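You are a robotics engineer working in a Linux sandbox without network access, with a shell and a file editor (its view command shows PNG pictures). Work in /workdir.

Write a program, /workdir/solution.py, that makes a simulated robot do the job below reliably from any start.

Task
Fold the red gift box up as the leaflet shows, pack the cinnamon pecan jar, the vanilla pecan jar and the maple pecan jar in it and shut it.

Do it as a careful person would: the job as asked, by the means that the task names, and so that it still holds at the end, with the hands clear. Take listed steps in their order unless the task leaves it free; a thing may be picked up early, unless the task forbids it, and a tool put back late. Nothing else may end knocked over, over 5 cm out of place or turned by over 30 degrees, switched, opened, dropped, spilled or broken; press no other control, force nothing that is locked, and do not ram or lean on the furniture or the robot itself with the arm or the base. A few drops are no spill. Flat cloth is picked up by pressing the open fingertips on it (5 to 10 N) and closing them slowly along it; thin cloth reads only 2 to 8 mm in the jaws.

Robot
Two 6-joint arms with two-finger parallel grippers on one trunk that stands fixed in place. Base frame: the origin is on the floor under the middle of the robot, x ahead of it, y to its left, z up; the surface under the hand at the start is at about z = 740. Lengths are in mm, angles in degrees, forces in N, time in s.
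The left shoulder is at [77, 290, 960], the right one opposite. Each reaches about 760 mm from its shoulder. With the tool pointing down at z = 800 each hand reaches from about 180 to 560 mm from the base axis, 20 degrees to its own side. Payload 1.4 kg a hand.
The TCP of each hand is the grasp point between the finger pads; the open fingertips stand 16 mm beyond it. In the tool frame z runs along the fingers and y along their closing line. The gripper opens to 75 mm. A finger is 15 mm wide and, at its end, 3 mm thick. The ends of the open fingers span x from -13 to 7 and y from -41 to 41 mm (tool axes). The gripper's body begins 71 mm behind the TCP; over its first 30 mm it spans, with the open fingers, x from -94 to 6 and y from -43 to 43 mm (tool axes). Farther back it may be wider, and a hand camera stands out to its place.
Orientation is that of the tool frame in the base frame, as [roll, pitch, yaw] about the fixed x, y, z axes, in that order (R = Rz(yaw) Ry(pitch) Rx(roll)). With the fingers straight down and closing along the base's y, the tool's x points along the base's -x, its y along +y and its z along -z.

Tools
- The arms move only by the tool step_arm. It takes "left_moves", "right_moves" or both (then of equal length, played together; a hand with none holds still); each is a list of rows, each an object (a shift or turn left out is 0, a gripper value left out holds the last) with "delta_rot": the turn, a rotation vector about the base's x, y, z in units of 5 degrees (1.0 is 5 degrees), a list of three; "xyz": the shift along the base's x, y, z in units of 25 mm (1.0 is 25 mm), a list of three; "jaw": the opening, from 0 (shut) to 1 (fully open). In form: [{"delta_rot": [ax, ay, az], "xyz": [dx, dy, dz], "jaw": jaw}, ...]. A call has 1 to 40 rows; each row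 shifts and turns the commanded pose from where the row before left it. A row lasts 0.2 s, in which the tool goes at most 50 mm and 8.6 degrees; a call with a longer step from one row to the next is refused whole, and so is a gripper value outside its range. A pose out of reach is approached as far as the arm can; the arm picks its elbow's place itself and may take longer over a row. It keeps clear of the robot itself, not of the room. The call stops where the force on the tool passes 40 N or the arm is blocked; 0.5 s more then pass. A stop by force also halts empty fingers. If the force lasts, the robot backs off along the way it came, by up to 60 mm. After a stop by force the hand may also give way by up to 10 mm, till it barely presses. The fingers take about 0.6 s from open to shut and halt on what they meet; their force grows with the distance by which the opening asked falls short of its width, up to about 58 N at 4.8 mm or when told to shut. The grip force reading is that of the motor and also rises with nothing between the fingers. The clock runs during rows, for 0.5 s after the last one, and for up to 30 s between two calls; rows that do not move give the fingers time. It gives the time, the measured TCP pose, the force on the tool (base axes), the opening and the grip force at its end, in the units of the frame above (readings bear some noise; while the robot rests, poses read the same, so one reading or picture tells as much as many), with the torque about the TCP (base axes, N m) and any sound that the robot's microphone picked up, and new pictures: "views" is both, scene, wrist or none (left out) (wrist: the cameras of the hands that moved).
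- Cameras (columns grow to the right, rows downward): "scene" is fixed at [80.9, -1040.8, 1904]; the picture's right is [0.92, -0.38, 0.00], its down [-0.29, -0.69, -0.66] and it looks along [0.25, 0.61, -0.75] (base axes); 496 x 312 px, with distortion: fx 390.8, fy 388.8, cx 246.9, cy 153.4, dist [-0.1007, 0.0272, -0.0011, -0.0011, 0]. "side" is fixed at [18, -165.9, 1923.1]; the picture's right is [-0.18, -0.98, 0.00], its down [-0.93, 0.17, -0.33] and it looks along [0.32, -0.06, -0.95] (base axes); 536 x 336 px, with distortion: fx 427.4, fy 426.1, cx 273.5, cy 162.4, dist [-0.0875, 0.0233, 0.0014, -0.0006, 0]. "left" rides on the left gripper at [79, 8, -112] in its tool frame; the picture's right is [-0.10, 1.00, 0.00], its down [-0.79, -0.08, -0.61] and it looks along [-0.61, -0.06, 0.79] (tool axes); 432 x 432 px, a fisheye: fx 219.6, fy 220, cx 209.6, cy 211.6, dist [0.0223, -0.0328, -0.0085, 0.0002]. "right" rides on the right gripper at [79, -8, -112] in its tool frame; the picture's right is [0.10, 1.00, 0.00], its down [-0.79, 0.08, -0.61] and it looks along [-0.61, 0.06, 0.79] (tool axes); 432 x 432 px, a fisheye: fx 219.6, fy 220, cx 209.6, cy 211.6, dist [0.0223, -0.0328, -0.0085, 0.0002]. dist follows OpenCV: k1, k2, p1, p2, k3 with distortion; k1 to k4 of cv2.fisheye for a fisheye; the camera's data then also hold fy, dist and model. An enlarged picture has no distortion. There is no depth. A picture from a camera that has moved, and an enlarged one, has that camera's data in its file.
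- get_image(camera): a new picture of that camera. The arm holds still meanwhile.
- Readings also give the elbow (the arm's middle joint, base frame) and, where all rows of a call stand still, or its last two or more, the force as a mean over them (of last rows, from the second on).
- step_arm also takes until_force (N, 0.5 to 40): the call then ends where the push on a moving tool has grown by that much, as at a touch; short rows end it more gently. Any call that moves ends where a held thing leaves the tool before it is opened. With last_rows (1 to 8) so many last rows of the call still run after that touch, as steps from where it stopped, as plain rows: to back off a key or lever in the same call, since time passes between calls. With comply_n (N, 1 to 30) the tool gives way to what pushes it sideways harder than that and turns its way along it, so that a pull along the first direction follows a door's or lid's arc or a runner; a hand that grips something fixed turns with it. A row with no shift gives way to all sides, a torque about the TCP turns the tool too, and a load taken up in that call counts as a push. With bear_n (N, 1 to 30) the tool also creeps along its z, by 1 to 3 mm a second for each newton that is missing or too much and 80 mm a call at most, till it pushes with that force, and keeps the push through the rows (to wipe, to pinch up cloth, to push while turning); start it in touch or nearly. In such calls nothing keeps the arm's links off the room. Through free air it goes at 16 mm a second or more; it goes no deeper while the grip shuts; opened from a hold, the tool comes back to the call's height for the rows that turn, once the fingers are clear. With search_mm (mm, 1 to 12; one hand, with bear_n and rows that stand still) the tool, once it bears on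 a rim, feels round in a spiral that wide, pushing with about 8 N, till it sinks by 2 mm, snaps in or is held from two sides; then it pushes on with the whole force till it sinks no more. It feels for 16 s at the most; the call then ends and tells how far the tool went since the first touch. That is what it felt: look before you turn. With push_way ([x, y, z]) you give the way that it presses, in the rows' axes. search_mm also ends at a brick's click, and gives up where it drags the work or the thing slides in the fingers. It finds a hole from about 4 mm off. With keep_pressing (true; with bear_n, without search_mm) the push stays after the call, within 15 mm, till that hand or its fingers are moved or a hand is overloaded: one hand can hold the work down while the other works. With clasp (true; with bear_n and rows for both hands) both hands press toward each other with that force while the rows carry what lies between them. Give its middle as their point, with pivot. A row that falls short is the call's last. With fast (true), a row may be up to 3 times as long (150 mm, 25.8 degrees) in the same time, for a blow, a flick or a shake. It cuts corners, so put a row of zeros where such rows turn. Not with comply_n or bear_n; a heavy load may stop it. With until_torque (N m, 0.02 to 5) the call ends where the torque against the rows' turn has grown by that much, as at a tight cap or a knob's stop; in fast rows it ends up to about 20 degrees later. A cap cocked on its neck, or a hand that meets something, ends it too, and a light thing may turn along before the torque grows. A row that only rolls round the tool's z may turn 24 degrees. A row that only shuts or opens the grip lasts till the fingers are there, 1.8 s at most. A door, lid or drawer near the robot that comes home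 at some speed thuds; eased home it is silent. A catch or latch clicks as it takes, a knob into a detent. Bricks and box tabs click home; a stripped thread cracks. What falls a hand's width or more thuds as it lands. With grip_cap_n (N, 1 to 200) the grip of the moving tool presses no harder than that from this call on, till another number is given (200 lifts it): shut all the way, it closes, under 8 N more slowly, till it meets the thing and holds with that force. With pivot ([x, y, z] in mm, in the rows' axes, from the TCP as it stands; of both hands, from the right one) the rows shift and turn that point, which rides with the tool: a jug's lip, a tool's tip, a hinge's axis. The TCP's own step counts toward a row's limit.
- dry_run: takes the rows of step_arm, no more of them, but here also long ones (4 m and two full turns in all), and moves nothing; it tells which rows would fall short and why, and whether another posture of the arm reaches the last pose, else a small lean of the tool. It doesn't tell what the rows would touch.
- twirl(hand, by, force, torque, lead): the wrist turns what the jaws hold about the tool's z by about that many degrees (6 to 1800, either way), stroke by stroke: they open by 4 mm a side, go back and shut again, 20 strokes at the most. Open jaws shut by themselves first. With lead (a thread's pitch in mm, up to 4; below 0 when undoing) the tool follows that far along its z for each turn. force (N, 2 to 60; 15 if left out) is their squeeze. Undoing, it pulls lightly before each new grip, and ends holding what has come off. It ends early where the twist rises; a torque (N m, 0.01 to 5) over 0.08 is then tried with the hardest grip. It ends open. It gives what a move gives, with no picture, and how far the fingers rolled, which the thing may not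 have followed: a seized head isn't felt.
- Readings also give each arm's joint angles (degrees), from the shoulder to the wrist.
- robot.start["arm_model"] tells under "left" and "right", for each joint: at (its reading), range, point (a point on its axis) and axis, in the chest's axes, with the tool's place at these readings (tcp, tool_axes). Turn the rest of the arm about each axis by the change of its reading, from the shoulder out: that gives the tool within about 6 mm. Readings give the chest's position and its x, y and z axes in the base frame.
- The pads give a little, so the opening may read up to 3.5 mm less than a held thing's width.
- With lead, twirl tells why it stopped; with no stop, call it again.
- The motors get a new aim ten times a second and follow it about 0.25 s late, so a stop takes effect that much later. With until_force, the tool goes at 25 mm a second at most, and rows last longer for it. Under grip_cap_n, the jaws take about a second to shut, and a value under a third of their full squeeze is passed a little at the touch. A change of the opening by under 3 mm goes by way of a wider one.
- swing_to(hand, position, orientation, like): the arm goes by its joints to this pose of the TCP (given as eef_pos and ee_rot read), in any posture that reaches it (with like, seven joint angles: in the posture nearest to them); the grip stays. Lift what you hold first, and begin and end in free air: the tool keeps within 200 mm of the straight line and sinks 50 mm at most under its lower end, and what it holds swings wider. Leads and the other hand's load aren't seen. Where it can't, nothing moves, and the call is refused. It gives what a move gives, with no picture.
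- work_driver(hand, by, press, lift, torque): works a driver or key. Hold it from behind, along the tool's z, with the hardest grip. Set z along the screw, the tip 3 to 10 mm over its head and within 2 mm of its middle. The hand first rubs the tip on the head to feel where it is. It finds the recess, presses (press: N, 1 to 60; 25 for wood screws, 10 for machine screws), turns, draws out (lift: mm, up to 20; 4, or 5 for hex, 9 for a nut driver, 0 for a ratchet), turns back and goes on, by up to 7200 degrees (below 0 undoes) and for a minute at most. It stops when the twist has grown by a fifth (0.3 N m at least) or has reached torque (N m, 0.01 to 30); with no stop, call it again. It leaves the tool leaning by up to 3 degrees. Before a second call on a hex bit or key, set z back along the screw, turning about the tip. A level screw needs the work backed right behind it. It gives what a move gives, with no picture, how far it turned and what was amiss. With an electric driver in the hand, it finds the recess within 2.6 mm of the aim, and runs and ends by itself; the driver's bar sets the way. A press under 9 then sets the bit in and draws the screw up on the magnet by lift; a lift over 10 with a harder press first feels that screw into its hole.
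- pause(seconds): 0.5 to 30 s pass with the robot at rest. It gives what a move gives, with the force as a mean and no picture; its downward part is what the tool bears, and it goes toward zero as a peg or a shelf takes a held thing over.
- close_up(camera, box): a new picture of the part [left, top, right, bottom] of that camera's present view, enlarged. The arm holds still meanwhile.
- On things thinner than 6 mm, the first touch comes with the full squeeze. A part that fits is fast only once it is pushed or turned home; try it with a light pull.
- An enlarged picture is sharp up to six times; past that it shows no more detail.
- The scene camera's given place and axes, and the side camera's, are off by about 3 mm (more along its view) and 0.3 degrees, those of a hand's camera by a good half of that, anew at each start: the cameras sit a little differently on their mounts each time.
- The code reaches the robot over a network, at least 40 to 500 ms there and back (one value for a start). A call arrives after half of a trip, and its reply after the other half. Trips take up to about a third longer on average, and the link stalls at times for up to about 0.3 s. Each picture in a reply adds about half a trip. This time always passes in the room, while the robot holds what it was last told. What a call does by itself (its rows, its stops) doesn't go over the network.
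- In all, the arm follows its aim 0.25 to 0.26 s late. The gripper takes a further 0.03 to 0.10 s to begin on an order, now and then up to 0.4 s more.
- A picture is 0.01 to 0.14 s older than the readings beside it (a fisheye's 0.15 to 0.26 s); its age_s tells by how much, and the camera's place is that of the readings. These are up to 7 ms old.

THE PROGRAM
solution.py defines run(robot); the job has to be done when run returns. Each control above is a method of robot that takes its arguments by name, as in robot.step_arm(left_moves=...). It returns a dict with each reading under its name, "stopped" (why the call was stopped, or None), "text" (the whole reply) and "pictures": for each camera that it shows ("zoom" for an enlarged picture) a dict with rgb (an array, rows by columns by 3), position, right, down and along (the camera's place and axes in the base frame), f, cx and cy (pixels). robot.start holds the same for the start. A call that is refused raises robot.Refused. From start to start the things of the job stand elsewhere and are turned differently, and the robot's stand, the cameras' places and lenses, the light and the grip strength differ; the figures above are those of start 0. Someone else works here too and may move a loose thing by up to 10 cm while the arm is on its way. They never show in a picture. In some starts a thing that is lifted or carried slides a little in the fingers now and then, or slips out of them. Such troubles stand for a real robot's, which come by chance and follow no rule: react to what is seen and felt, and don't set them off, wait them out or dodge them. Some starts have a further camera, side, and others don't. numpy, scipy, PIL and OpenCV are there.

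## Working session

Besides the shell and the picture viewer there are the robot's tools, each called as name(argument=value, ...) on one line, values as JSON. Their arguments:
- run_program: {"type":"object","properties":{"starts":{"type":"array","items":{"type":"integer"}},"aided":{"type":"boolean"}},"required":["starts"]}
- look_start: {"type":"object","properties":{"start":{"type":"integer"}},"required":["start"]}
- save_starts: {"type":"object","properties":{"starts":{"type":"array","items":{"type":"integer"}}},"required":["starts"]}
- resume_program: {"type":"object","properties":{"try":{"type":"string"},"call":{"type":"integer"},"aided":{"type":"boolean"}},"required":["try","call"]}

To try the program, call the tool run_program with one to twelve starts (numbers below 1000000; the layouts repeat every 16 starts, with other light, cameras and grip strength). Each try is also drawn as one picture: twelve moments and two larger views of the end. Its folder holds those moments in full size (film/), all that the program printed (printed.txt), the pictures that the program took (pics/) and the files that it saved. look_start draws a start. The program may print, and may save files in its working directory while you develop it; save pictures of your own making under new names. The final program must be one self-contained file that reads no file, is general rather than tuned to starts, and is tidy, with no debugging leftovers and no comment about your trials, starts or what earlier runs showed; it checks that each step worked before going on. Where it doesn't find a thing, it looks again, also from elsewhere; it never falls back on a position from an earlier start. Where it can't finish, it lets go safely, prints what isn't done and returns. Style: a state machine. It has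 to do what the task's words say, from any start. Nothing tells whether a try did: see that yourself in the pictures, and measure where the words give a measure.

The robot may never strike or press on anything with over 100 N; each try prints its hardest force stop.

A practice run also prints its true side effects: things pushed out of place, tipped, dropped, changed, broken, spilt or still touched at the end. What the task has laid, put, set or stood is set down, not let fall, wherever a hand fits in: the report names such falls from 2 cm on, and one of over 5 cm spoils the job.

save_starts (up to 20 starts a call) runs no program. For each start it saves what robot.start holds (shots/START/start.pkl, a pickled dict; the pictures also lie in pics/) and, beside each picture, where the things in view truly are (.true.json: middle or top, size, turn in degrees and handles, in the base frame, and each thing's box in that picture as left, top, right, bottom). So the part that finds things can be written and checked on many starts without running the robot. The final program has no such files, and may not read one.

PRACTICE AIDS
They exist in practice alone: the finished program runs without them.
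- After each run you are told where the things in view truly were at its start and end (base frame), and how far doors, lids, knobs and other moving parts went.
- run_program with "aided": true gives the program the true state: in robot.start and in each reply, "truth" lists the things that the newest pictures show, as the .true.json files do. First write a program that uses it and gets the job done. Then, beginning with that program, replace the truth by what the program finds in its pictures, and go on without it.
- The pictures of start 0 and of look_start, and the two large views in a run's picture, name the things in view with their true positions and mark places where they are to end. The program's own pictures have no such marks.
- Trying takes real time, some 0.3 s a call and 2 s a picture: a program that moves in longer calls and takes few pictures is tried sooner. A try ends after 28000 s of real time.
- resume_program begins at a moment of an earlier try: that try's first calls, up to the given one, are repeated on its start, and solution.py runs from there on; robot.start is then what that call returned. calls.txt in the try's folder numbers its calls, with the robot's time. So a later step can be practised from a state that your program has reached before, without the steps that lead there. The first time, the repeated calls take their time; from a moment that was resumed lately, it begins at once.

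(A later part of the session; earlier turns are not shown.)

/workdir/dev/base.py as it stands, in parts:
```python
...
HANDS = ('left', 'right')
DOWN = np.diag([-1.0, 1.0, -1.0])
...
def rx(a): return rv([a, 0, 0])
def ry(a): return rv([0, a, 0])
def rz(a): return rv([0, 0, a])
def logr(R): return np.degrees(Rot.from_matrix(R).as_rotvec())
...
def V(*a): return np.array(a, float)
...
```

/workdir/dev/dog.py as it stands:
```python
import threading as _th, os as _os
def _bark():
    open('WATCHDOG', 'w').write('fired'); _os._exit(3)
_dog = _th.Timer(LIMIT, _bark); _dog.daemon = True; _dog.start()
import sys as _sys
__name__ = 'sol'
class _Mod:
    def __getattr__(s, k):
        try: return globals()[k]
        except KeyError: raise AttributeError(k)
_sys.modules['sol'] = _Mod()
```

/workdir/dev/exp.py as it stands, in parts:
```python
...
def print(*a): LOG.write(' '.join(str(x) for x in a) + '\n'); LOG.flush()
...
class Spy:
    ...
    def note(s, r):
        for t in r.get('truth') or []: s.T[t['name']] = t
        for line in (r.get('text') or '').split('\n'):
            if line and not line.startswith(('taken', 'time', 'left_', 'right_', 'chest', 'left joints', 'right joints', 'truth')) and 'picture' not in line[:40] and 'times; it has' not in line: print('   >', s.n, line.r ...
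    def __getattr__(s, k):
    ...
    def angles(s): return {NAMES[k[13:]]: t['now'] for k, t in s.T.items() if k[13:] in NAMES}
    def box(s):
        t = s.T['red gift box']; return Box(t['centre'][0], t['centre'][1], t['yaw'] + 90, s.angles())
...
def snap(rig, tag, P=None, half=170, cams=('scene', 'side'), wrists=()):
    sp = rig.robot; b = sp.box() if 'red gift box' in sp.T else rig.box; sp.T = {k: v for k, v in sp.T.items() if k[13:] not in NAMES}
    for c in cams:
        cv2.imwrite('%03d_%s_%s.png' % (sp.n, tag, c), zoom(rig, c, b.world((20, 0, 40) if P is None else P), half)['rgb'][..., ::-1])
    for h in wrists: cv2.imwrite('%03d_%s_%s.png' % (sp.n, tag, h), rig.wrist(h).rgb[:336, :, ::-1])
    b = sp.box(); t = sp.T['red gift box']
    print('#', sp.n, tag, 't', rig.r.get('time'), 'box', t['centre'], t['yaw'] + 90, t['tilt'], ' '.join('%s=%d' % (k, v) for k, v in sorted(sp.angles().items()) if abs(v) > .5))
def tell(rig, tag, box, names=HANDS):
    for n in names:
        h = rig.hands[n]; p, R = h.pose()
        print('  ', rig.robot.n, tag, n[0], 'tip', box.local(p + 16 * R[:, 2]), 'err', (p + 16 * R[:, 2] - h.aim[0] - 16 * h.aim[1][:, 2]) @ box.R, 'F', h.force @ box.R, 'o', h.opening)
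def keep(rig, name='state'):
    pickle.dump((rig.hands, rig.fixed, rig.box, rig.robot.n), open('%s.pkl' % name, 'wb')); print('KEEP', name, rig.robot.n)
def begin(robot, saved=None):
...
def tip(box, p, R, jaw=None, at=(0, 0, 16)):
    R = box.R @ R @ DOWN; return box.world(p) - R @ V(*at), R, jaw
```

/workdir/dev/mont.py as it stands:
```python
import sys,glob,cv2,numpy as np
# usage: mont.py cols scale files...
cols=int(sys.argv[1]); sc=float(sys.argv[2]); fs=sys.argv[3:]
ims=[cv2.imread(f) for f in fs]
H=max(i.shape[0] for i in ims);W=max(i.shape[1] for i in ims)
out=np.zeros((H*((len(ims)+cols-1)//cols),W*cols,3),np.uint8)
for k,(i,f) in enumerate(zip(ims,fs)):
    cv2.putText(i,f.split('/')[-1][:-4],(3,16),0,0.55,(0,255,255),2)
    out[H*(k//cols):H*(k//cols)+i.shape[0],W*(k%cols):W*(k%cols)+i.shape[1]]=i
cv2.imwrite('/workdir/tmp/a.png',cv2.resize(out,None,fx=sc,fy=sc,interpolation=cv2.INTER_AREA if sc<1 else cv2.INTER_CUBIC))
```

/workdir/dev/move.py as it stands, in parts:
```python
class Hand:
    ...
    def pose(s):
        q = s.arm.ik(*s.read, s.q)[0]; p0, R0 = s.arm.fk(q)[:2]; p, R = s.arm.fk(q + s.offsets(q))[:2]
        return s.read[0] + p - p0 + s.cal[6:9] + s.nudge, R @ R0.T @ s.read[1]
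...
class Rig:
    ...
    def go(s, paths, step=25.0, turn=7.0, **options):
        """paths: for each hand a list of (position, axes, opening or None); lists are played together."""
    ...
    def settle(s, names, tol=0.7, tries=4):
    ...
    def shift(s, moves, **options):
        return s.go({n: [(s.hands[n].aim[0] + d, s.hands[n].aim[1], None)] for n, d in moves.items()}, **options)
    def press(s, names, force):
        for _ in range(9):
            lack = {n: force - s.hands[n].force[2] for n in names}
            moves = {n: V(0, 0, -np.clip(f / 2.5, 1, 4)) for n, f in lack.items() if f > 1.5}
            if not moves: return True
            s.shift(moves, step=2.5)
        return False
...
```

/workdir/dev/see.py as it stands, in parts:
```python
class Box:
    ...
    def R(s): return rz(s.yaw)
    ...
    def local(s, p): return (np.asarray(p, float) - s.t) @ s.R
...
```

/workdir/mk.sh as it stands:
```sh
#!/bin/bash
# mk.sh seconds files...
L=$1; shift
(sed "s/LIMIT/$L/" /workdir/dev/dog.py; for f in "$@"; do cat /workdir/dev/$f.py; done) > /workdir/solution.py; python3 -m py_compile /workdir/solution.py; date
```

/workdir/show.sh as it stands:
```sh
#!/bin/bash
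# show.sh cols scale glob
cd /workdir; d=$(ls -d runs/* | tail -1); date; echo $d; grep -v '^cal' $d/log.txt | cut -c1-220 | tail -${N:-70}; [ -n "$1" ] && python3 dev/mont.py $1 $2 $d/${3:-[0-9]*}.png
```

resume_program(try="009_start9", call=15, aided=true)

```text
start 9: the program ran to its end; ended at 79 s after 44 calls; force stops 0; side effects: gift box is still touched; gift box front is still touched; gift box left side is still touched; picture: runs/015_start9/film.png
truly, at the start (base frame, mm): red gift box middle [388.0, 30.0, 741.0], turned -82.0 degrees; cinnamon pecan jar middle [518.0, 240.0, 761.0], turned -59.0 degrees; red gift box inside top [392.0, 31.0, 743.0], turned -82.0 degrees; vanilla pecan jar middle [604.0, 217.0, 761.0], turned 11.0 degrees; maple pecan jar middle [361.0, -273.0, 761.0], turned -90.0 degrees; red gift box right front ear middle [319.0, -106.0, 741.0], turned to -0.0 degrees (shut 90.0, open 0.0); red gift box right outer wall middle [407.0, -104.0, 741.0], turned to -0.0 degrees (shut 90.0, open 0.0); red gift box front wall middle [300.0, 18.0, 741.0], turned to 0.0 degrees (shut 90.0, open 0.0); red gift box right wall top middle [412.0, -140.0, 741.0], turned to 0.0 degrees (shut 90.0, open 0.0); red gift box right inner wall middle [417.0, -175.0, 741.0], turned to 0.0 degrees (shut 90.0, open 0.0); red gift box right back ear middle [492.0, -81.0, 741.0], turned to 0.0 degrees (shut 90.0, open 0.0); large flame ring middle [355.0, 380.0, 749.0], turned -81.0 degrees; red gift box back wall middle [476.0, 43.0, 741.0], turned to -0.0 degrees (shut 90.0, open 0.0); red gift box left front ear middle [284.0, 142.0, 741.0], turned to -0.0 degrees (shut 90.0, open 0.0); red gift box left outer wall middle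 [369.0, 165.0, 741.0], turned to -0.0 degrees (shut 90.0, open 0.0); red gift box right lid wing middle [579.0, -60.0, 741.0], turned to 0.0 degrees (shut 90.0, open 0.0)
truly, at the end (base frame, mm): red gift box middle [388.0, 30.0, 741.0], turned -82.0 degrees; cinnamon pecan jar middle [518.0, 240.0, 761.0], turned -59.0 degrees; red gift box inside top [392.0, 31.0, 743.0], turned -82.0 degrees; vanilla pecan jar middle [604.0, 217.0, 761.0], turned 11.0 degrees; maple pecan jar middle [361.0, -273.0, 761.0], turned -90.0 degrees; red gift box left outer wall middle [369.0, 165.0, 741.0], turned to 0.0 degrees (shut 90.0, open 0.0); red gift box front wall middle [300.0, 18.0, 744.0], turned to 4.0 degrees (shut 90.0, open 0.0); red gift box left wall top middle [364.0, 200.0, 741.0], turned to 0.0 degrees (shut 90.0, open 0.0); red gift box right front ear middle [318.0, -106.0, 744.0], turned to 0.0 degrees (shut 90.0, open 0.0); red gift box left back ear middle [457.0, 166.0, 741.0], turned to 0.0 degrees (shut 90.0, open 0.0); red gift box left front ear middle [283.0, 142.0, 744.0], turned to 0.0 degrees (shut 90.0, open 0.0); red gift box left inner wall middle [359.0, 235.0, 742.0], turned to -0.0 degrees (shut 90.0, open 0.0); red gift box back wall middle [476.0, 42.0, 741.0], turned to 0.0 degrees (shut 90.0, open 0.0); red gift box right outer wall middle [406.0, -105.0, 742.0], turned to 0.0 degrees (shut 90.0, open 0.0); red gift box right wall top middle [411.0, -140.0, 742.0], turned to -0.0 degrees (shut 90.0, open 0.0); red gift box left lid wing middle [546.0, 169.0, 742.0], turned to 0.0 degrees (shut 90.0, open 0.0)
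truly, parts that move: red gift box right front ear turns from 90 (shut) to 0 (open) degrees: -0 at the start, -0 to -0 on the way, 0 at the end; red gift box right outer wall turns from 90 (shut) to 0 (open) degrees: -0 at the start, -0 to -0 on the way, 0 at the end; red gift box front wall turns from 90 (shut) to 0 (open) degrees: 0 at the start, 0 to 15.1 on the way, 4 at the end; red gift box right wall top turns from 90 (shut) to 0 (open) degrees: 0 at the start, 0 to 0 on the way, -0 at the end; red gift box right inner wall turns from 90 (shut) to 0 (open) degrees: 0 at the start, 0 to 0 on the way, -0 at the end; red gift box right back ear turns from 90 (shut) to 0 (open) degrees: 0 at the start, 0 to 0 on the way, 0 at the end; red gift box back wall turns from 90 (shut) to 0 (open) degrees: -0 at the start, -0 to -0 on the way, 0 at the end; red gift box left front ear turns from 90 (shut) to 0 (open) degrees: -0 at the start, -0 to -0 on the way, 0 at the end
```

```bash
cd /workdir; ./show.sh 4 0.7
```

```text
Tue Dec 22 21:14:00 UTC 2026
runs/015_start9
[114] [ 1.6 -3.3 -1.8 -0.6  0.2  0. ]
   tip press [-48.4 -45.4   3.4] [ 0.   1.5 22.7] 74.7 0.1 [-0.6 -2.2  0.2] [-0.01, 0.67, -0.17]
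   tip squeeze [-51.  -46.7   3.5] [-4.9  1.3 22.4] 64.9 12.5 [-1.2 -2.2 -0.1] [0.07, -0.03, -0.08]
   tip a12 [-50.3 -46.1   2.1] [-4.5  0.6 15.9] 64.4 9.9 [-0.9 12.3  0.1] [0.17, -0.64, 0.18]
# 27 a12 t 39.7 box [387.0, 30.0, 741.0] 8.0 0 front=15
   tip a31 [-51.6 -45.9  -0.9] [-2.7 -0.9  7.5] 54.6 0.0 [-0.7 31.6 -0.5] [0.06, -0.14, 0.04]
# 30 a31 t 42.5 box [387.0, 30.0, 742.0] 8.0 0 front=3
   tip open [-54.9 -47.5   6. ] [-1.6  0.5  0.1] 74.7 0.0 [-0.9 32.7 -0.8] [0.01, 0.03, -0.02]
# 33 open t 44.6 box [388.0, 30.0, 742.0] 8.0 0 front=4
   tip off [-48.5 -45.4  61.8] [-2.7 -1.5 -0.4] 74.8 0.0 [-0.2 25.4  0.6] [0.01, -0.02, 0.02]
# 36 off t 47.0 box [388.0, 30.0, 742.0] 8.0 0 front=4
KEEP front 36
   > 37 right hand out of reach, approached as far as the arm can: row 12 (row 12: the arm would meet the robot's body; short by 6.0 mm and 4.0 degrees)
   > 45 right hand out of reach, approached as far as the arm can: row 5 (row 5: the arm would meet the robot's body; short by 5.0 mm and 1.0 degrees)
   tip a90 [-114.2  -58.4   12.4] [-0.8 -0.7  1.2] 0.0 8.6 [  0.5 -33.9  -0.2] [0.01, 0.04, 0.0]
# 47 a90 t 62.3 box [388.0, 30.0, 741.0] 8.0 0 front=3
   > 48 right hand out of reach, approached as far as the arm can: row 6 (row 6: the arm would meet the robot's body; short by 4.0 mm and 0.0 degrees)
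   tip rel90 [-108.3  -60.4   12.1] [-0.6 -0.4  2.8] 0.0 8.3 [ -0.4 -35.3   0.3] [-0.03, 0.06, 0.02]
# 50 rel90 t 65.3 box [388.0, 30.0, 741.0] 8.0 0 front=3
   > 51 right hand out of reach, approached as far as the arm can: row 1 (row 1: the arm would meet the robot's body; short by 6.0 mm and 1.0 degrees)
   tip a125 [-108.5  -60.4   11.9] [-0.1  0.1  3. ] 0.0 8.8 [ -0.3 -35.4   0.4] [-0.03, 0.04, 0.03]
# 53 a125 t 67.4 box [388.0, 30.0, 741.0] 8.0 0 front=3
   tip rel125 [-109.5  -60.2   12.3] [0.  0.1 1.5] 0.0 8.3 [  0.1 -34.9  -0.2] [-0.02, 0.06, 0.04]
# 56 rel125 t 71.2 box [388.0, 30.0, 741.0] 8.0 0 front=4
   tip later [-109.5  -60.2   12.3] [0.  0.1 1.5] 0.0 8.3 [  0.1 -34.9  -0.2] [-0.02, 0.06, 0.04]
# 59 later t 71.2 box [388.0, 30.0, 741.0] 8.0 0 front=4
KEEP front2 59
```

```bash
cd /workdir; cat > dev/e8.py <<'E'
def run(robot):
    rig = begin(robot, '015_start9/front'); box = rig.box; L, Rt = rig.hands['left'], rig.hands['right']
    at = (0, -39, 16)
    def B(z, a, jaw, x=-48.5): return tip(box, (x, -45, z), ry(a) @ rz(90), jaw, at)
    def where(t): p = box.local(Rt.pose()[0] + Rt.pose()[1] @ at); print('   tip', t, p, Rt.force @ box.R, Rt.opening, rig.r['right_gripper_force'], logr(box.R.T @ Rt.pose()[1] @ (rz(90) @ DOWN).T), rig.r['right_moment']); return p
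    def see(tag): where(tag); snap(rig, tag, (-60, 0, 20), 110, ('scene',))
    rig.go({'right': [B(14, -2.5, 75)]}); rig.settle(['right'])
    rig.go({'right': [B(3, -2.5, 75)]}); rig.press(['right'], 20); z0 = box.local(Rt.aim[0] + Rt.aim[1] @ at)[2]; where('press')
    Rt.jaw = 55; rig.go({'right': [B(z0, -2.5, 55)]}, grip_cap_n=14); where('squeeze')
    rig.go({'right': [B(z0 - 5, 31, 55)]}, turn=6); see('a31')
    rig.go({'right': [B(z0 + 10, 31, 75)]}); see('open')
    rig.go({'right': [B(z0 + 70, 25, 75)]}); see('off')
    keep(rig, 'front')
    a0 = rig.robot.angles().get('front', 5); box = rig.robot.box()
    if a0 < 8: return
    at = (0, 0, 16); R2 = rz(90)
    def arc(a, off=0):
        c, s = np.cos(np.radians(a)), np.sin(np.radians(a))
        p = (-56.5 - 65 * c - 5, -45, max(65 * s - 12, 4)) if a < 90 else (-56.5 - 53 * c - 4, -45, 53 * s + 2)
        return tip(box, V(*p) + (off, 0, 0), R2, 0, at)
    rig.go({'left': [tip(box, (10, 85, 12), rz(-90), 30)], 'right': [tip(box, (-140, -45, 70), R2, 0), arc(a0, -8)]}); rig.settle(HANDS); rig.shift({'left': V(0, 0, -9)}); rig.press(['left'], 20)
    for top in (60, 90, 110, 135):
        rig.go({'right': [arc(a, 4) for a in np.linspace(a0, top, 7)]}, step=15); see('a%d' % top)
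        rig.shift({'right': box.R @ V(-50, 0, 10)}); see('rel%d' % top)
        a0 = rig.robot.angles().get('front', 5) - 10
    rig.robot.pause(seconds=10); see('later')
    keep(rig, 'front2')
E
./mk.sh 600 base model see move exp e8
```

```text
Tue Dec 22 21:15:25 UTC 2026
```

resume_program(try="015_start9", call=36, aided=true)

```text
start 9: the program ran to its end; ended at 70 s after 14 calls; force stops 1, the hardest at 40 N; side effects: none; picture: runs/016_start9/film.png
truly, at the start (base frame, mm): red gift box middle [388.0, 30.0, 741.0], turned -82.0 degrees; cinnamon pecan jar middle [518.0, 240.0, 761.0], turned -59.0 degrees; red gift box inside top [392.0, 31.0, 743.0], turned -82.0 degrees; vanilla pecan jar middle [604.0, 217.0, 761.0], turned 11.0 degrees; maple pecan jar middle [361.0, -273.0, 761.0], turned -90.0 degrees; red gift box right front ear middle [319.0, -106.0, 741.0], turned to -0.0 degrees (shut 90.0, open 0.0); red gift box right outer wall middle [407.0, -104.0, 741.0], turned to -0.0 degrees (shut 90.0, open 0.0); red gift box front wall middle [300.0, 18.0, 741.0], turned to 0.0 degrees (shut 90.0, open 0.0); red gift box right wall top middle [412.0, -140.0, 741.0], turned to 0.0 degrees (shut 90.0, open 0.0); red gift box right inner wall middle [417.0, -175.0, 741.0], turned to 0.0 degrees (shut 90.0, open 0.0); red gift box right back ear middle [492.0, -81.0, 741.0], turned to 0.0 degrees (shut 90.0, open 0.0); large flame ring middle [355.0, 380.0, 749.0], turned -81.0 degrees; red gift box back wall middle [476.0, 43.0, 741.0], turned to -0.0 degrees (shut 90.0, open 0.0); red gift box left front ear middle [284.0, 142.0, 741.0], turned to -0.0 degrees (shut 90.0, open 0.0); red gift box left outer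 wall middle [369.0, 165.0, 741.0], turned to -0.0 degrees (shut 90.0, open 0.0); red gift box right lid wing middle [579.0, -60.0, 741.0], turned to 0.0 degrees (shut 90.0, open 0.0)
truly, at the end (base frame, mm): red gift box middle [389.0, 29.0, 742.0], turned -82.0 degrees; cinnamon pecan jar middle [518.0, 240.0, 761.0], turned -59.0 degrees; red gift box inside top [393.0, 30.0, 743.0], turned -82.0 degrees; vanilla pecan jar middle [604.0, 217.0, 761.0], turned 11.0 degrees; maple pecan jar middle [361.0, -273.0, 761.0], turned -90.0 degrees; red gift box front wall middle [302.0, 17.0, 746.0], turned to 7.3 degrees (shut 90.0, open 0.0); red gift box right front ear middle [321.0, -107.0, 745.0], turned to 0.0 degrees (shut 90.0, open 0.0); red gift box right outer wall middle [409.0, -105.0, 742.0], turned to 0.3 degrees (shut 90.0, open 0.0); large flame ring middle [355.0, 380.0, 749.0], turned -81.0 degrees; red gift box right wall top middle [414.0, -141.0, 742.0], turned to -0.1 degrees (shut 90.0, open 0.0); red gift box left front ear middle [285.0, 140.0, 745.0], turned to 0.0 degrees (shut 90.0, open 0.0); red gift box back wall middle [478.0, 42.0, 742.0], turned to -0.0 degrees (shut 90.0, open 0.0); red gift box right inner wall middle [419.0, -176.0, 742.0], turned to -0.0 degrees (shut 90.0, open 0.0); red gift box right back ear middle [494.0, -82.0, 742.0], turned to 0.1 degrees (shut 90.0, open 0.0); red gift box left inner wall middle [360.0, 234.0, 742.0], turned to -0.0 degrees (shut 90.0, open 0.0); red gift box left outer wall middle [370.0, 164.0, 742.0], turned to 0.0 degrees (shut 90.0, open 0.0)
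truly, parts that move: red gift box right front ear turns from 90 (shut) to 0 (open) degrees: -0 at the start, -0 to -0 on the way, 0 at the end; red gift box right outer wall turns from 90 (shut) to 0 (open) degrees: -0 at the start, -0 to 0.7 on the way, 0.3 at the end; red gift box front wall turns from 90 (shut) to 0 (open) degrees: 0 at the start, 0 to 15.1 on the way, 7.3 at the end; red gift box right wall top turns from 90 (shut) to 0 (open) degrees: 0 at the start, -0.1 to 0 on the way, -0.1 at the end; red gift box right inner wall turns from 90 (shut) to 0 (open) degrees: 0 at the start, 0 to 0 on the way, -0 at the end; red gift box right back ear turns from 90 (shut) to 0 (open) degrees: 0 at the start, 0 to 0.1 on the way, 0.1 at the end; red gift box back wall turns from 90 (shut) to 0 (open) degrees: -0 at the start, -0 to -0 on the way, -0 at the end; red gift box left front ear turns from 90 (shut) to 0 (open) degrees: -0 at the start, -0 to -0 on the way, 0 at the end
```

```bash
cd /workdir; ./show.sh 4 0.7
```

```text
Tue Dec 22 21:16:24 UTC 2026
runs/016_start9
   tip press [-48.2 -44.9   4.1] [ 0.6  1.5 20.3] 74.9 0.0 [-0.1 -2.3 -0. ] [-0.04, 0.8, -0.07]
   tip squeeze [-49.7 -45.9   3.7] [-4.9  1.6 20.9] 68.0 12.7 [-0.3 -2.2 -0.2] [0.11, -0.22, -0.02]
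   > 45 stops so far: 1, the hardest at 40 N
   > 45 stopped in row 6 (right hand): the force on the tool passed its limit at 40 N (the readings are from after the stop)
   tip a31 [-50.7 -45.    3.2] [3.7 3.1 4.9] 64.1 0.0 [-0.2 21.6 -0.2] [0.02, -0.08, 0.0]
# 46 a31 t 64.8 box [388.0, 30.0, 742.0] 8.0 0 front=7 outerR=0
   > 47 stops so far: 1, the hardest at 40 N
   tip open [-50.5 -45.6   5.5] [-4.1 -2.   1.1] 75.0 0.0 [-0.1 31.1 -0.6] [-0.01, 0.03, -0.03]
# 48 open t 67.0 box [389.0, 29.0, 742.0] 8.0 0 front=7
   > 49 stops so far: 1, the hardest at 40 N
   tip off [-48.  -45.9  61.9] [ 3.8  3.3 -0.6] 75.0 0.1 [-0.2 24.9  0.3] [0.03, 0.05, 0.04]
# 50 off t 69.0 box [389.0, 29.0, 742.0] 8.0 0 front=7
KEEP front 50
```

```bash
cd /workdir; cat > dev/e8.py <<'E'
def run(robot):
    rig = begin(robot, '016_start9/front'); box = rig.box; L, Rt = rig.hands['left'], rig.hands['right']
    def see(tag): tell(rig, tag, box); snap(rig, tag, (-60, 0, 20), 110, ('scene',))
    snap(rig, 's', cams=('scene',)); a0 = 7; box = rig.robot.box()
    at = (0, 0, 16); R2 = rz(90)
    def arc(a, off=0):
        c, s = np.cos(np.radians(a)), np.sin(np.radians(a))
        p = (-56.5 - 65 * c - 5, -30, max(65 * s - 6 - a / 15, 2)) if a < 90 else (-56.5 - 53 * c - 4, -30, 53 * s + 2)
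        return tip(box, V(*p) + (off, 0, 0), R2, 0, at)
    rig.go({'left': [tip(box, (10, 60, 12), rz(-90), 70)], 'right': [tip(box, (-140, -30, 70), R2, 0), arc(a0, -8)]}, grip_cap_n=200); rig.settle(HANDS); rig.shift({'left': V(0, 0, -9)}); rig.press(['left'], 22)
    for top in (60, 90, 110, 135):
        rig.go({'right': [arc(a, 5) for a in np.linspace(a0, top, 7)]}, step=15); see('a%d' % top)
        rig.shift({'right': box.R @ V(-50, 0, 10)}); see('rel%d' % top)
        a0 = rig.robot.angles().get('front', 5) - 10
    rig.robot.pause(seconds=10); see('later')
    keep(rig, 'front2')
E
./mk.sh 600 base model see move exp e8
```

```text
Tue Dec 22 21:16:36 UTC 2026
```

resume_program(try="016_start9", call=50, aided=true)

```text
start 9: the program ran to its end; ended at 113 s after 26 calls; force stops 1, the hardest at 40 N; side effects: gift box is still touched; picture: runs/017_start9/film.png
truly, at the start (base frame, mm): red gift box middle [388.0, 30.0, 741.0], turned -82.0 degrees; cinnamon pecan jar middle [518.0, 240.0, 761.0], turned -59.0 degrees; red gift box inside top [392.0, 31.0, 743.0], turned -82.0 degrees; vanilla pecan jar middle [604.0, 217.0, 761.0], turned 11.0 degrees; maple pecan jar middle [361.0, -273.0, 761.0], turned -90.0 degrees; red gift box right front ear middle [319.0, -106.0, 741.0], turned to -0.0 degrees (shut 90.0, open 0.0); red gift box right outer wall middle [407.0, -104.0, 741.0], turned to -0.0 degrees (shut 90.0, open 0.0); red gift box front wall middle [300.0, 18.0, 741.0], turned to 0.0 degrees (shut 90.0, open 0.0); red gift box right wall top middle [412.0, -140.0, 741.0], turned to 0.0 degrees (shut 90.0, open 0.0); red gift box right inner wall middle [417.0, -175.0, 741.0], turned to 0.0 degrees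 (shut 90.0, open 0.0); red gift box right back ear middle [492.0, -81.0, 741.0], turned to 0.0 degrees (shut 90.0, open 0.0); large flame ring middle [355.0, 380.0, 749.0], turned -81.0 degrees; red gift box back wall middle [476.0, 43.0, 741.0], turned to -0.0 degrees (shut 90.0, open 0.0); red gift box left front ear middle [284.0, 142.0, 741.0], turned to -0.0 degrees (shut 90.0, open 0.0); red gift box left outer wall middle [369.0, 165.0, 741.0], turned to -0.0 degrees (shut 90.0, open 0.0); red gift box right lid wing middle [579.0, -60.0, 741.0], turned to 0.0 degrees (shut 90.0, open 0.0)
truly, at the end (base frame, mm): red gift box middle [390.0, 29.0, 741.0], turned -82.0 degrees; cinnamon pecan jar middle [518.0, 240.0, 761.0], turned -59.0 degrees; red gift box inside top [394.0, 30.0, 743.0], turned -82.0 degrees; vanilla pecan jar middle [604.0, 217.0, 761.0], turned 11.0 degrees; maple pecan jar middle [361.0, -273.0, 761.0], turned -90.0 degrees; red gift box left outer wall middle [370.0, 164.0, 741.0], turned to 0.0 degrees (shut 90.0, open 0.0); red gift box front wall middle [302.0, 17.0, 746.0], turned to 8.9 degrees (shut 90.0, open 0.0); red gift box left back ear middle [459.0, 166.0, 742.0], turned to 0.1 degrees (shut 90.0, open 0.0); red gift box back wall middle [478.0, 42.0, 741.0], turned to 0.0 degrees (shut 90.0, open 0.0); red gift box left wall top middle [365.0, 200.0, 742.0], turned to -0.0 degrees (shut 90.0, open 0.0); red gift box left front ear middle [285.0, 141.0, 746.0], turned to -0.0 degrees (shut 90.0, open 0.0); red gift box right front ear middle [321.0, -107.0, 746.0], turned to 0.0 degrees (shut 90.0, open 0.0); red gift box left inner wall middle [360.0, 234.0, 742.0], turned to -0.0 degrees (shut 90.0, open 0.0); red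 gift box left lid wing middle [548.0, 169.0, 742.0], turned to 0.0 degrees (shut 90.0, open 0.0); red gift box lid middle [564.0, 54.0, 742.0], turned to -0.0 degrees (shut 90.0, open 0.0); red gift box right outer wall middle [409.0, -105.0, 742.0], turned to 0.3 degrees (shut 90.0, open 0.0)
truly, parts that move: red gift box right front ear turns from 90 (shut) to 0 (open) degrees: -0 at the start, -0 to -0 on the way, 0 at the end; red gift box right outer wall turns from 90 (shut) to 0 (open) degrees: -0 at the start, -0 to 0.7 on the way, 0.3 at the end; red gift box front wall turns from 90 (shut) to 0 (open) degrees: 0 at the start, 0 to 9.3 on the way, 8.9 at the end; red gift box right wall top turns from 90 (shut) to 0 (open) degrees: 0 at the start, -0.1 to 0 on the way, -0.1 at the end; red gift box right inner wall turns from 90 (shut) to 0 (open) degrees: 0 at the start, 0 to 0 on the way, -0 at the end; red gift box right back ear turns from 90 (shut) to 0 (open) degrees: 0 at the start, 0 to 0.1 on the way, 0.1 at the end; red gift box back wall turns from 90 (shut) to 0 (open) degrees: -0 at the start, -0 to -0 on the way, 0 at the end; red gift box left front ear turns from 90 (shut) to 0 (open) degrees: -0 at the start, -0 to -0 on the way, -0 at the end
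```

```bash
cd /workdir; ./show.sh 4 0.7
```

```text
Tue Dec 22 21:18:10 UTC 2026
runs/017_start9
   > 51 stops so far: 1, the hardest at 40 N
# 52 s t 70.8 box [389.0, 29.0, 742.0] 8.0 0 front=7
   > 53 stops so far: 1, the hardest at 40 N
   > 54 stops so far: 1, the hardest at 40 N
   > 55 stops so far: 1, the hardest at 40 N
   > 56 stops so far: 1, the hardest at 40 N
   > 57 stops so far: 1, the hardest at 40 N
   > 58 stops so far: 1, the hardest at 40 N
   > 59 right hand out of reach, approached as far as the arm can: row 7 (row 7: the arm would meet the other arm; short by 9.0 mm and 0.0 degrees)
   > 59 stops so far: 1, the hardest at 40 N
   59 a60 l tip [ 8.8 60.8  1.2] err [-1.2  0.8  9.1] F [-2.2 -0.8 20.7] o 69.6
   59 a60 r tip [-98.  -29.3  37.6] err [-0.  0.  0.] F [-1.7 -2.6 -0.5] o 0.1
# 60 a60 t 83.4 box [390.0, 29.0, 741.0] 8.0 0 front=9
   > 61 stops so far: 1, the hardest at 40 N
   61 rel60 l tip [ 8.8 60.8  1.2] err [-1.2  0.8  9.1] F [-1.2 -2.4 21.3] o 69.6
   61 rel60 r tip [-147.5  -30.8   48.7] err [ 0.5 -1.6  1.2] F [ 1.8  3.3 -1.5] o 0.1
# 62 rel60 t 85.3 box [390.0, 29.0, 741.0] 8.0 0 front=9
   > 63 right hand out of reach, approached as far as the arm can: row 11 (row 11: the arm would meet the other arm; short by 8.0 mm and 0.0 degrees)
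   > 63 stops so far: 1, the hardest at 40 N
   63 a90 l tip [ 8.8 60.8  1.2] err [-1.2  0.8  9.1] F [-1.5 -2.1 21. ] o 69.6
   63 a90 r tip [-96.7 -30.   41. ] err [-0.  0. -0.] F [-1.8 -1.6  0. ] o 0.1
# 64 a90 t 88.9 box [390.0, 29.0, 741.0] 8.0 0 front=9
   > 65 stops so far: 1, the hardest at 40 N
   65 rel90 l tip [ 8.8 60.8  1.2] err [-1.2  0.8  9.1] F [-1.3 -2.2 21.9] o 69.6
   65 rel90 r tip [-146.   -32.    51.8] err [ 0.8 -2.   0.8] F [ 2.8  3.1 -1.5] o 0.1
# 66 rel90 t 90.9 box [390.0, 29.0, 741.0] 8.0 0 front=9
   > 67 right hand out of reach, approached as far as the arm can: row 9 (row 9: the arm would meet the other arm; short by 5.0 mm and 0.0 degrees)
   > 67 stops so far: 1, the hardest at 40 N
   67 a110 l tip [ 8.8 60.8  1.2] err [-1.2  0.8  9.1] F [-1.8 -2.  20.1] o 69.6
   67 a110 r tip [-98.4 -29.9  38.9] err [-0.  0. -0.] F [-1.   0.  -0.8] o 0.1
# 68 a110 t 94.0 box [390.0, 29.0, 741.0] 8.0 0 front=9
   > 69 stops so far: 1, the hardest at 40 N
   69 rel110 l tip [ 8.8 60.8  1.2] err [-1.2  0.8  9.1] F [-0.5 -2.1 20.7] o 69.6
   69 rel110 r tip [-148.1  -31.9   48.3] err [ 0.3 -2.  -0.6] F [ 0.8  2.5 -0.8] o 0.1
# 70 rel110 t 95.9 box [390.0, 29.0, 741.0] 8.0 0 front=9
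   > 71 right hand out of reach, approached as far as the arm can: row 9 (row 9: the arm would meet the other arm; short by 7.0 mm and 0.0 degrees)
   > 71 stops so far: 1, the hardest at 40 N
   71 a135 l tip [ 8.8 60.9  1.2] err [-1.2  0.9  9.1] F [-0.9 -2.8 21. ] o 69.6
   71 a135 r tip [-98.6 -31.1  39.1] err [ 0. -0. -0.] F [-0.4 -0.8 -1.1] o 0.1
# 72 a135 t 99.0 box [390.0, 29.0, 741.0] 8.0 0 front=8
   > 73 stops so far: 1, the hardest at 40 N
   73 rel135 l tip [ 8.8 60.9  1.2] err [-1.2  0.9  9.1] F [-0.2 -2.3 21. ] o 69.6
   73 rel135 r tip [-147.7  -32.2   50.6] err [ 0.9 -1.2  1.5] F [ 0.7  0.7 -0.1] o 0.1
# 74 rel135 t 101.0 box [390.0, 29.0, 741.0] 8.0 0 front=8
   > 75 stops so far: 1, the hardest at 40 N
   75 later l tip [ 8.8 60.9  1.2] err [-1.2  0.9  9.1] F [-0.2 -2.3 21. ] o 69.6
   75 later r tip [-147.7  -32.2   50.6] err [ 0.9 -1.2  1.5] F [ 0.7  0.7 -0.1] o 0.1
# 76 later t 101.0 box [390.0, 29.0, 741.0] 8.0 0 front=8
KEEP front2 76
```

View /workdir/tmp/a.png

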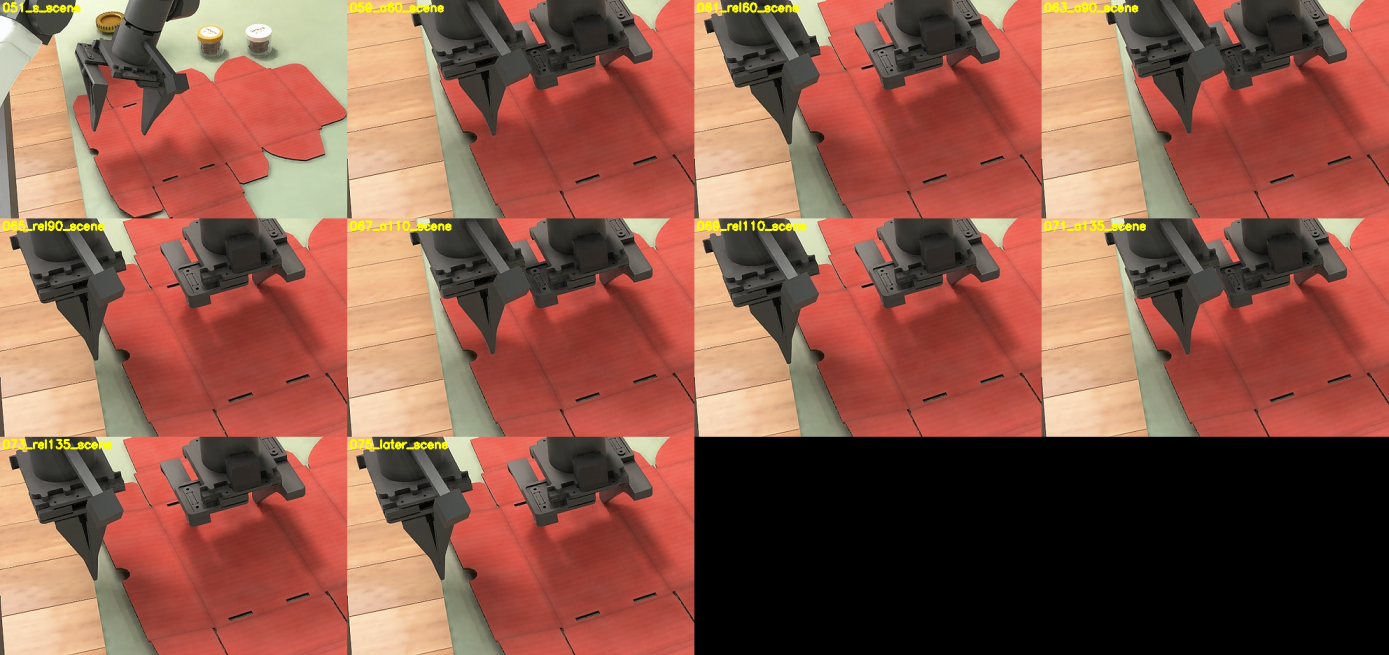

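```bash
cd /workdir; sed -i "s/'right joints', 'truth'))/'right joints', 'truth', 'stops so far'))/" dev/exp.py
cat > dev/e8.py <<'E'
def run(robot):
    rig = begin(robot, '016_start9/front'); box = rig.box; L, Rt = rig.hands['left'], rig.hands['right']
    snap(rig, 's', cams=('scene',)); box = rig.robot.box()
    at = (0, -39, 16)
    def B(z, a, jaw, x=-48.5, w=None): return tip(box, (x, -45, z), ry(a) @ rz(90), jaw, (0, -1.5 - (w or jaw) / 2, 16))
    def where(t): p = box.local(Rt.pose()[0] + Rt.pose()[1] @ (0, -1.5 - Rt.opening / 2, 16)); print('   tip', t, p, Rt.force @ box.R, Rt.opening, rig.r['right_gripper_force'], logr(box.R.T @ Rt.pose()[1] @ (rz(90) @ DOWN).T), rig.r['right_moment']); return p
    def see(tag): where(tag); snap(rig, tag, (-60, 0, 20), 110, ('scene',))
    rig.go({'right': [B(14, -2.5, 75)]}); rig.settle(['right'])
    rig.go({'right': [B(3, -2.5, 75)]}); rig.press(['right'], 18); z0 = box.local(Rt.aim[0] + Rt.aim[1] @ at)[2]; where('press')
    Rt.jaw = 55; rig.go({'right': [B(z0, -2.5, 55, w=70)]}, grip_cap_n=14); where('squeeze')
    for a in (10, 20, 31): rig.go({'right': [B(z0 - a / 15, a, 55, w=69)]}, turn=3); see('a%d' % a)
    for w in (55, 40):
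        rig.go({'right': [B(z0 - 2, 31, w - 4, w=w)]}, step=3); see('w%d' % w)
    rig.go({'right': [B(z0 - 2, 31, 75)]}, step=5); see('open')
    rig.go({'right': [B(z0, 5, 75)]}, turn=3); see('up')
    keep(rig, 'front')
    for a in (5, 20, 35):
        rig.go({'right': [B(z0, 5, 20), B(z0, a, 0, w=10)]}, turn=3, step=5); see('shut%d' % a)
        rig.go({'right': [B(z0, 5, 75)]}, turn=3, step=5); see('rel')
    rig.robot.pause(seconds=10); see('later')
E
./mk.sh 600 base model see move exp e8
```

```text
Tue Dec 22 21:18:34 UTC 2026
```

resume_program(try="016_start9", call=50, aided=true)

```text
start 9: the program ran to its end; ended at 129 s after 37 calls; force stops 1, the hardest at 48 N; side effects: gift box front is still touched; picture: runs/018_start9/film.png
truly, at the start (base frame, mm): red gift box middle [388.0, 30.0, 741.0], turned -82.0 degrees; cinnamon pecan jar middle [518.0, 240.0, 761.0], turned -59.0 degrees; red gift box inside top [392.0, 31.0, 743.0], turned -82.0 degrees; vanilla pecan jar middle [604.0, 217.0, 761.0], turned 11.0 degrees; maple pecan jar middle [361.0, -273.0, 761.0], turned -90.0 degrees; red gift box right front ear middle [319.0, -106.0, 741.0], turned to -0.0 degrees (shut 90.0, open 0.0); red gift box right outer wall middle [407.0, -104.0, 741.0], turned to -0.0 degrees (shut 90.0, open 0.0); red gift box front wall middle [300.0, 18.0, 741.0], turned to 0.0 degrees (shut 90.0, open 0.0); red gift box right wall top middle [412.0, -140.0, 741.0], turned to 0.0 degrees (shut 90.0, open 0.0); red gift box right inner wall middle [417.0, -175.0, 741.0], turned to 0.0 degrees (shut 90.0, open 0.0); red gift box right back ear middle [492.0, -81.0, 741.0], turned to 0.0 degrees (shut 90.0, open 0.0); large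 flame ring middle [355.0, 380.0, 749.0], turned -81.0 degrees; red gift box back wall middle [476.0, 43.0, 741.0], turned to -0.0 degrees (shut 90.0, open 0.0); red gift box left front ear middle [284.0, 142.0, 741.0], turned to -0.0 degrees (shut 90.0, open 0.0); red gift box left outer wall middle [369.0, 165.0, 741.0], turned to -0.0 degrees (shut 90.0, open 0.0); red gift box right lid wing middle [579.0, -60.0, 741.0], turned to 0.0 degrees (shut 90.0, open 0.0)
truly, at the end (base frame, mm): red gift box middle [410.0, 32.0, 743.0], turned -89.0 degrees; cinnamon pecan jar middle [518.0, 240.0, 761.0], turned -59.0 degrees; red gift box inside top [414.0, 32.0, 744.0], turned -89.0 degrees; vanilla pecan jar middle [604.0, 217.0, 761.0], turned 11.0 degrees; maple pecan jar middle [361.0, -273.0, 761.0], turned -90.0 degrees; red gift box front wall middle [322.0, 30.0, 747.0], turned to 11.6 degrees (shut 90.0, open 0.0); red gift box right front ear middle [326.0, -95.0, 747.0], turned to 0.0 degrees (shut 90.0, open 0.0); red gift box right outer wall middle [413.0, -104.0, 743.0], turned to 0.2 degrees (shut 90.0, open 0.0); red gift box right wall top middle [414.0, -140.0, 743.0], turned to -0.1 degrees (shut 90.0, open 0.0); large flame ring middle [355.0, 380.0, 749.0], turned -81.0 degrees; red gift box right inner wall middle [415.0, -175.0, 743.0], turned to -0.1 degrees (shut 90.0, open 0.0); red gift box left front ear middle [320.0, 155.0, 747.0], turned to 0.0 degrees (shut 90.0, open 0.0); red gift box right back ear middle [501.0, -91.0, 744.0], turned to 0.2 degrees (shut 90.0, open 0.0); red gift box back wall middle [499.0, 34.0, 744.0], turned to -0.6 degrees (shut 90.0, open 0.0); red gift box left outer wall middle [406.0, 168.0, 743.0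], turned to 0.1 degrees (shut 90.0, open 0.0); red gift box left inner wall middle [405.0, 239.0, 743.0], turned to -0.0 degrees (shut 90.0, open 0.0)
truly, parts that move: red gift box right front ear turns from 90 (shut) to 0 (open) degrees: -0 at the start, -0 to -0 on the way, 0 at the end; red gift box right outer wall turns from 90 (shut) to 0 (open) degrees: -0 at the start, -0 to 0.5 on the way, 0.2 at the end; red gift box front wall turns from 90 (shut) to 0 (open) degrees: 0 at the start, 0 to 41.6 on the way, 11.6 at the end; red gift box right wall top turns from 90 (shut) to 0 (open) degrees: 0 at the start, -0.1 to 0 on the way, -0.1 at the end; red gift box right inner wall turns from 90 (shut) to 0 (open) degrees: 0 at the start, -0.1 to 0 on the way, -0.1 at the end; red gift box right back ear turns from 90 (shut) to 0 (open) degrees: 0 at the start, 0 to 0.2 on the way, 0.2 at the end; red gift box back wall turns from 90 (shut) to 0 (open) degrees: -0 at the start, -0.6 to -0 on the way, -0.6 at the end; red gift box left front ear turns from 90 (shut) to 0 (open) degrees: -0 at the start, -0 to -0 on the way, 0 at the end
```

```bash
cd /workdir; ./show.sh 4 0.7
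```

```text
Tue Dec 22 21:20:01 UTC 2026
runs/018_start9
# 52 s t 70.8 box [389.0, 29.0, 742.0] 8.0 0 front=7
   tip press [-48.8 -45.7   4. ] [-0.5 -0.3 18.4] 74.9 0.0 [-0.4 -2.2  0. ] [0.03, 0.49, 0.0]
   tip squeeze [-51.  -46.3   4.1] [-6.  -1.3 15.2] 69.0 11.1 [-0.9 -2.1 -0.1] [0.13, -0.37, 0.07]
   tip a10 [-55.3 -46.8   4. ] [-0.3  3.1 13. ] 61.2 15.2 [-0.7 10.2 -0.4] [0.01, -0.38, 0.05]
# 61 a10 t 82.5 box [390.0, 29.0, 741.0] 8.0 0 front=18
   tip a20 [-55.4 -47.1   4.4] [-4.1 -0.   9.2] 61.2 15.2 [-0.6 20.2 -0.3] [0.08, -0.43, 0.16]
# 63 a20 t 84.6 box [390.0, 29.0, 741.0] 8.0 0 front=28
   tip a31 [-55.7 -46.8   4.9] [-4.5 -0.1  8.2] 60.2 9.0 [-0.9 31.6 -0.3] [0.19, -0.41, 0.28]
# 65 a31 t 86.8 box [390.0, 29.0, 741.0] 8.0 0 front=40
   tip w55 [-54.9 -47.    4.7] [-3.6 -0.6 11. ] 60.2 8.6 [-0.9 32.9 -0.4] [0.2, -0.42, 0.2]
# 67 w55 t 88.8 box [390.0, 29.0, 741.0] 8.0 0 front=41
   tip w40 [-49.5 -45.8   4.1] [-14.5  -7.   19.6] 59.4 15.6 [-0.8 32.5 -3.4] [1.06, -1.44, 0.2]
# 69 w40 t 91.3 box [399.0, 27.0, 741.0] 4.0 0 front=40
   tip open [-52.1 -45.4   3.6] [ 5.   2.6 11.8] 74.5 0.0 [-0.2 31.8 -1.6] [0.07, -0.37, -0.06]
# 71 open t 93.5 box [398.0, 27.0, 742.0] 5.0 0 front=17
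   tip up [-51.4 -55.4   4.1] [ 0.6  1.5 13.5] 74.6 0.1 [-2.5  5.2 -0.8] [0.08, -0.38, 0.03]
# 73 up t 96.7 box [398.0, 27.0, 742.0] 5.0 0 front=16
KEEP front 73
   tip shut5 [-46.9 -57.5   3.8] [-8.   0.3 19.3] 60.7 11.2 [-3.   9.7 -1.6] [0.11, -0.37, 0.14]
# 75 shut5 t 99.5 box [401.0, 27.0, 742.0] 5.0 0 front=20
   tip rel [-48.8 -54.8   4.2] [ 0.4  1.4 12.7] 74.6 0.0 [-2.5  4.6 -0.9] [0.09, -0.35, -0.03]
# 77 rel t 102.8 box [401.0, 27.0, 742.0] 5.0 0 front=14
   tip shut20 [-47.  -57.3   3. ] [-6.8 -2.1 14. ] 60.8 9.4 [-2.7 24.7 -1.3] [0.24, -0.37, 0.22]
# 79 shut20 t 106.3 box [400.0, 27.0, 741.0] 4.0 0 front=34
   tip rel [-49.4 -55.9   4.3] [ 0.   1.  10.6] 74.6 0.0 [-2.9  4.9 -1. ] [0.08, -0.32, -0.06]
# 81 rel t 109.8 box [400.0, 27.0, 742.0] 4.0 0 front=15
  REACH right 58.2 [ 42.7  85.4  23.2  88.   71.  -59.7]
   > 82 stopped in row 16 (right hand): the force on the tool passed its limit at 48 N (the readings are from after the stop)
   tip shut35 [-31.1 -45.4   5.2] [4.8 3.5 2.6] 63.6 0.1 [-0.6 29.7 -5.2] [0.05, -0.16, -0.05]
# 83 shut35 t 114.3 box [419.0, 35.0, 742.0] 1.0 0 front=18
   tip rel [-44.2 -49.6   3.3] [-1.6  0.4 18.1] 74.8 0.1 [-1.5  3.5  0.8] [0.16, -0.55, 0.05]
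# 85 rel t 117.4 box [410.0, 32.0, 742.0] 1.0 1 back=0 front=11
   tip later [-44.2 -49.6   3.3] [-1.6  0.4 18.1] 74.8 0.1 [-1.5  3.5  0.8] [0.16, -0.55, 0.05]
# 87 later t 117.4 box [410.0, 32.0, 743.0] 1.0 1 back=0 front=11
```

View /workdir/tmp/a.png

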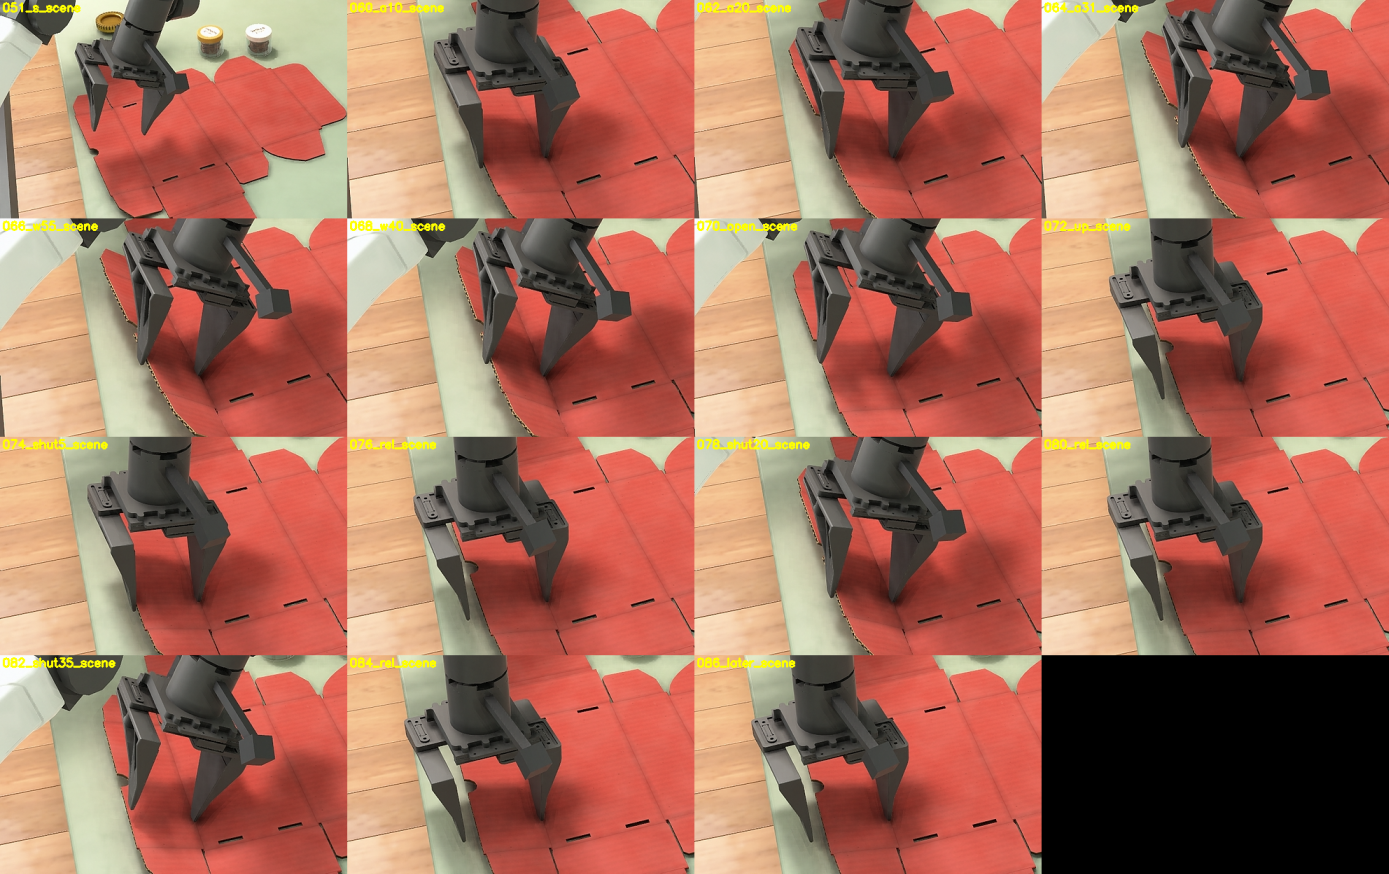

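```bash
cd /workdir; cat > dev/e8.py <<'E'
def run(robot):
    rig = begin(robot, '018_start9/front'); box = rig.box; L, Rt = rig.hands['left'], rig.hands['right']
    snap(rig, 's', cams=('scene',)); box = rig.robot.box(); a0 = 15
    def see(tag): tell(rig, tag, box); snap(rig, tag, (-60, 0, 20), 110, ('scene',))
    def arc(a, off=0):
        c, s = np.cos(np.radians(a)), np.sin(np.radians(a))
        p = (-56.5 - 65 * c - 2, -40, max(65 * s - 12, 5)) if a < 90 else (-56.5 - 53 * c - 2, -40, 53 * s + 2)
        return tip(box, V(*p) + (off, 0, 0), rz(90), 75, (0, 37.5, 16))
    rig.go({'left': [tip(box, (-20, 85, 80), rx(-10) @ rz(-90), 60), tip(box, (-5, 90, 12), rx(-10) @ rz(-90), 60)], 'right': [arc(a0, -6)]}, grip_cap_n=200) if 0 else None
    rig.go({'left': [tip(box, (-30, 70, 80), rz(0), 50), tip(box, (-30, 70, 12), rz(0), 50)], 'right': [arc(a0, -6)]}, grip_cap_n=200)
    rig.settle(HANDS); rig.shift({'left': V(0, 0, -9)}); rig.press(['left'], 25)
    for top in (30, 60, 90, 110, 135):
        if top == 110: rig.go({'left': [tip(box, (-30, 70, 20), rz(0), 50), tip(box, (20, 70, 20), rz(0), 50), tip(box, (20, 70, 3), rz(0), 50)]}); rig.press(['left'], 25)
        rig.go({'right': [arc(a0, 9 if top < 70 else 0)] + [arc(a, 9 if top < 70 else 5) for a in np.linspace(a0, top, 5)]}, step=15); see('a%d' % top)
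        if top == 30: a0 = 30; continue
        rig.shift({'right': box.R @ V(-70, 0, 0)}, step=6); see('rel%d' % top)
        a0 = rig.robot.angles().get('front', 5); box = rig.robot.box(); rig.go({'right': [arc(a0, -10)]})
    rig.robot.pause(seconds=10); see('later')
    keep(rig, 'front2')
E
sed -i 's/- 2, -40,/- 2, -75,/g' dev/e8.py
./mk.sh 600 base model see move exp e8
```

```text
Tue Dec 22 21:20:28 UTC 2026
```

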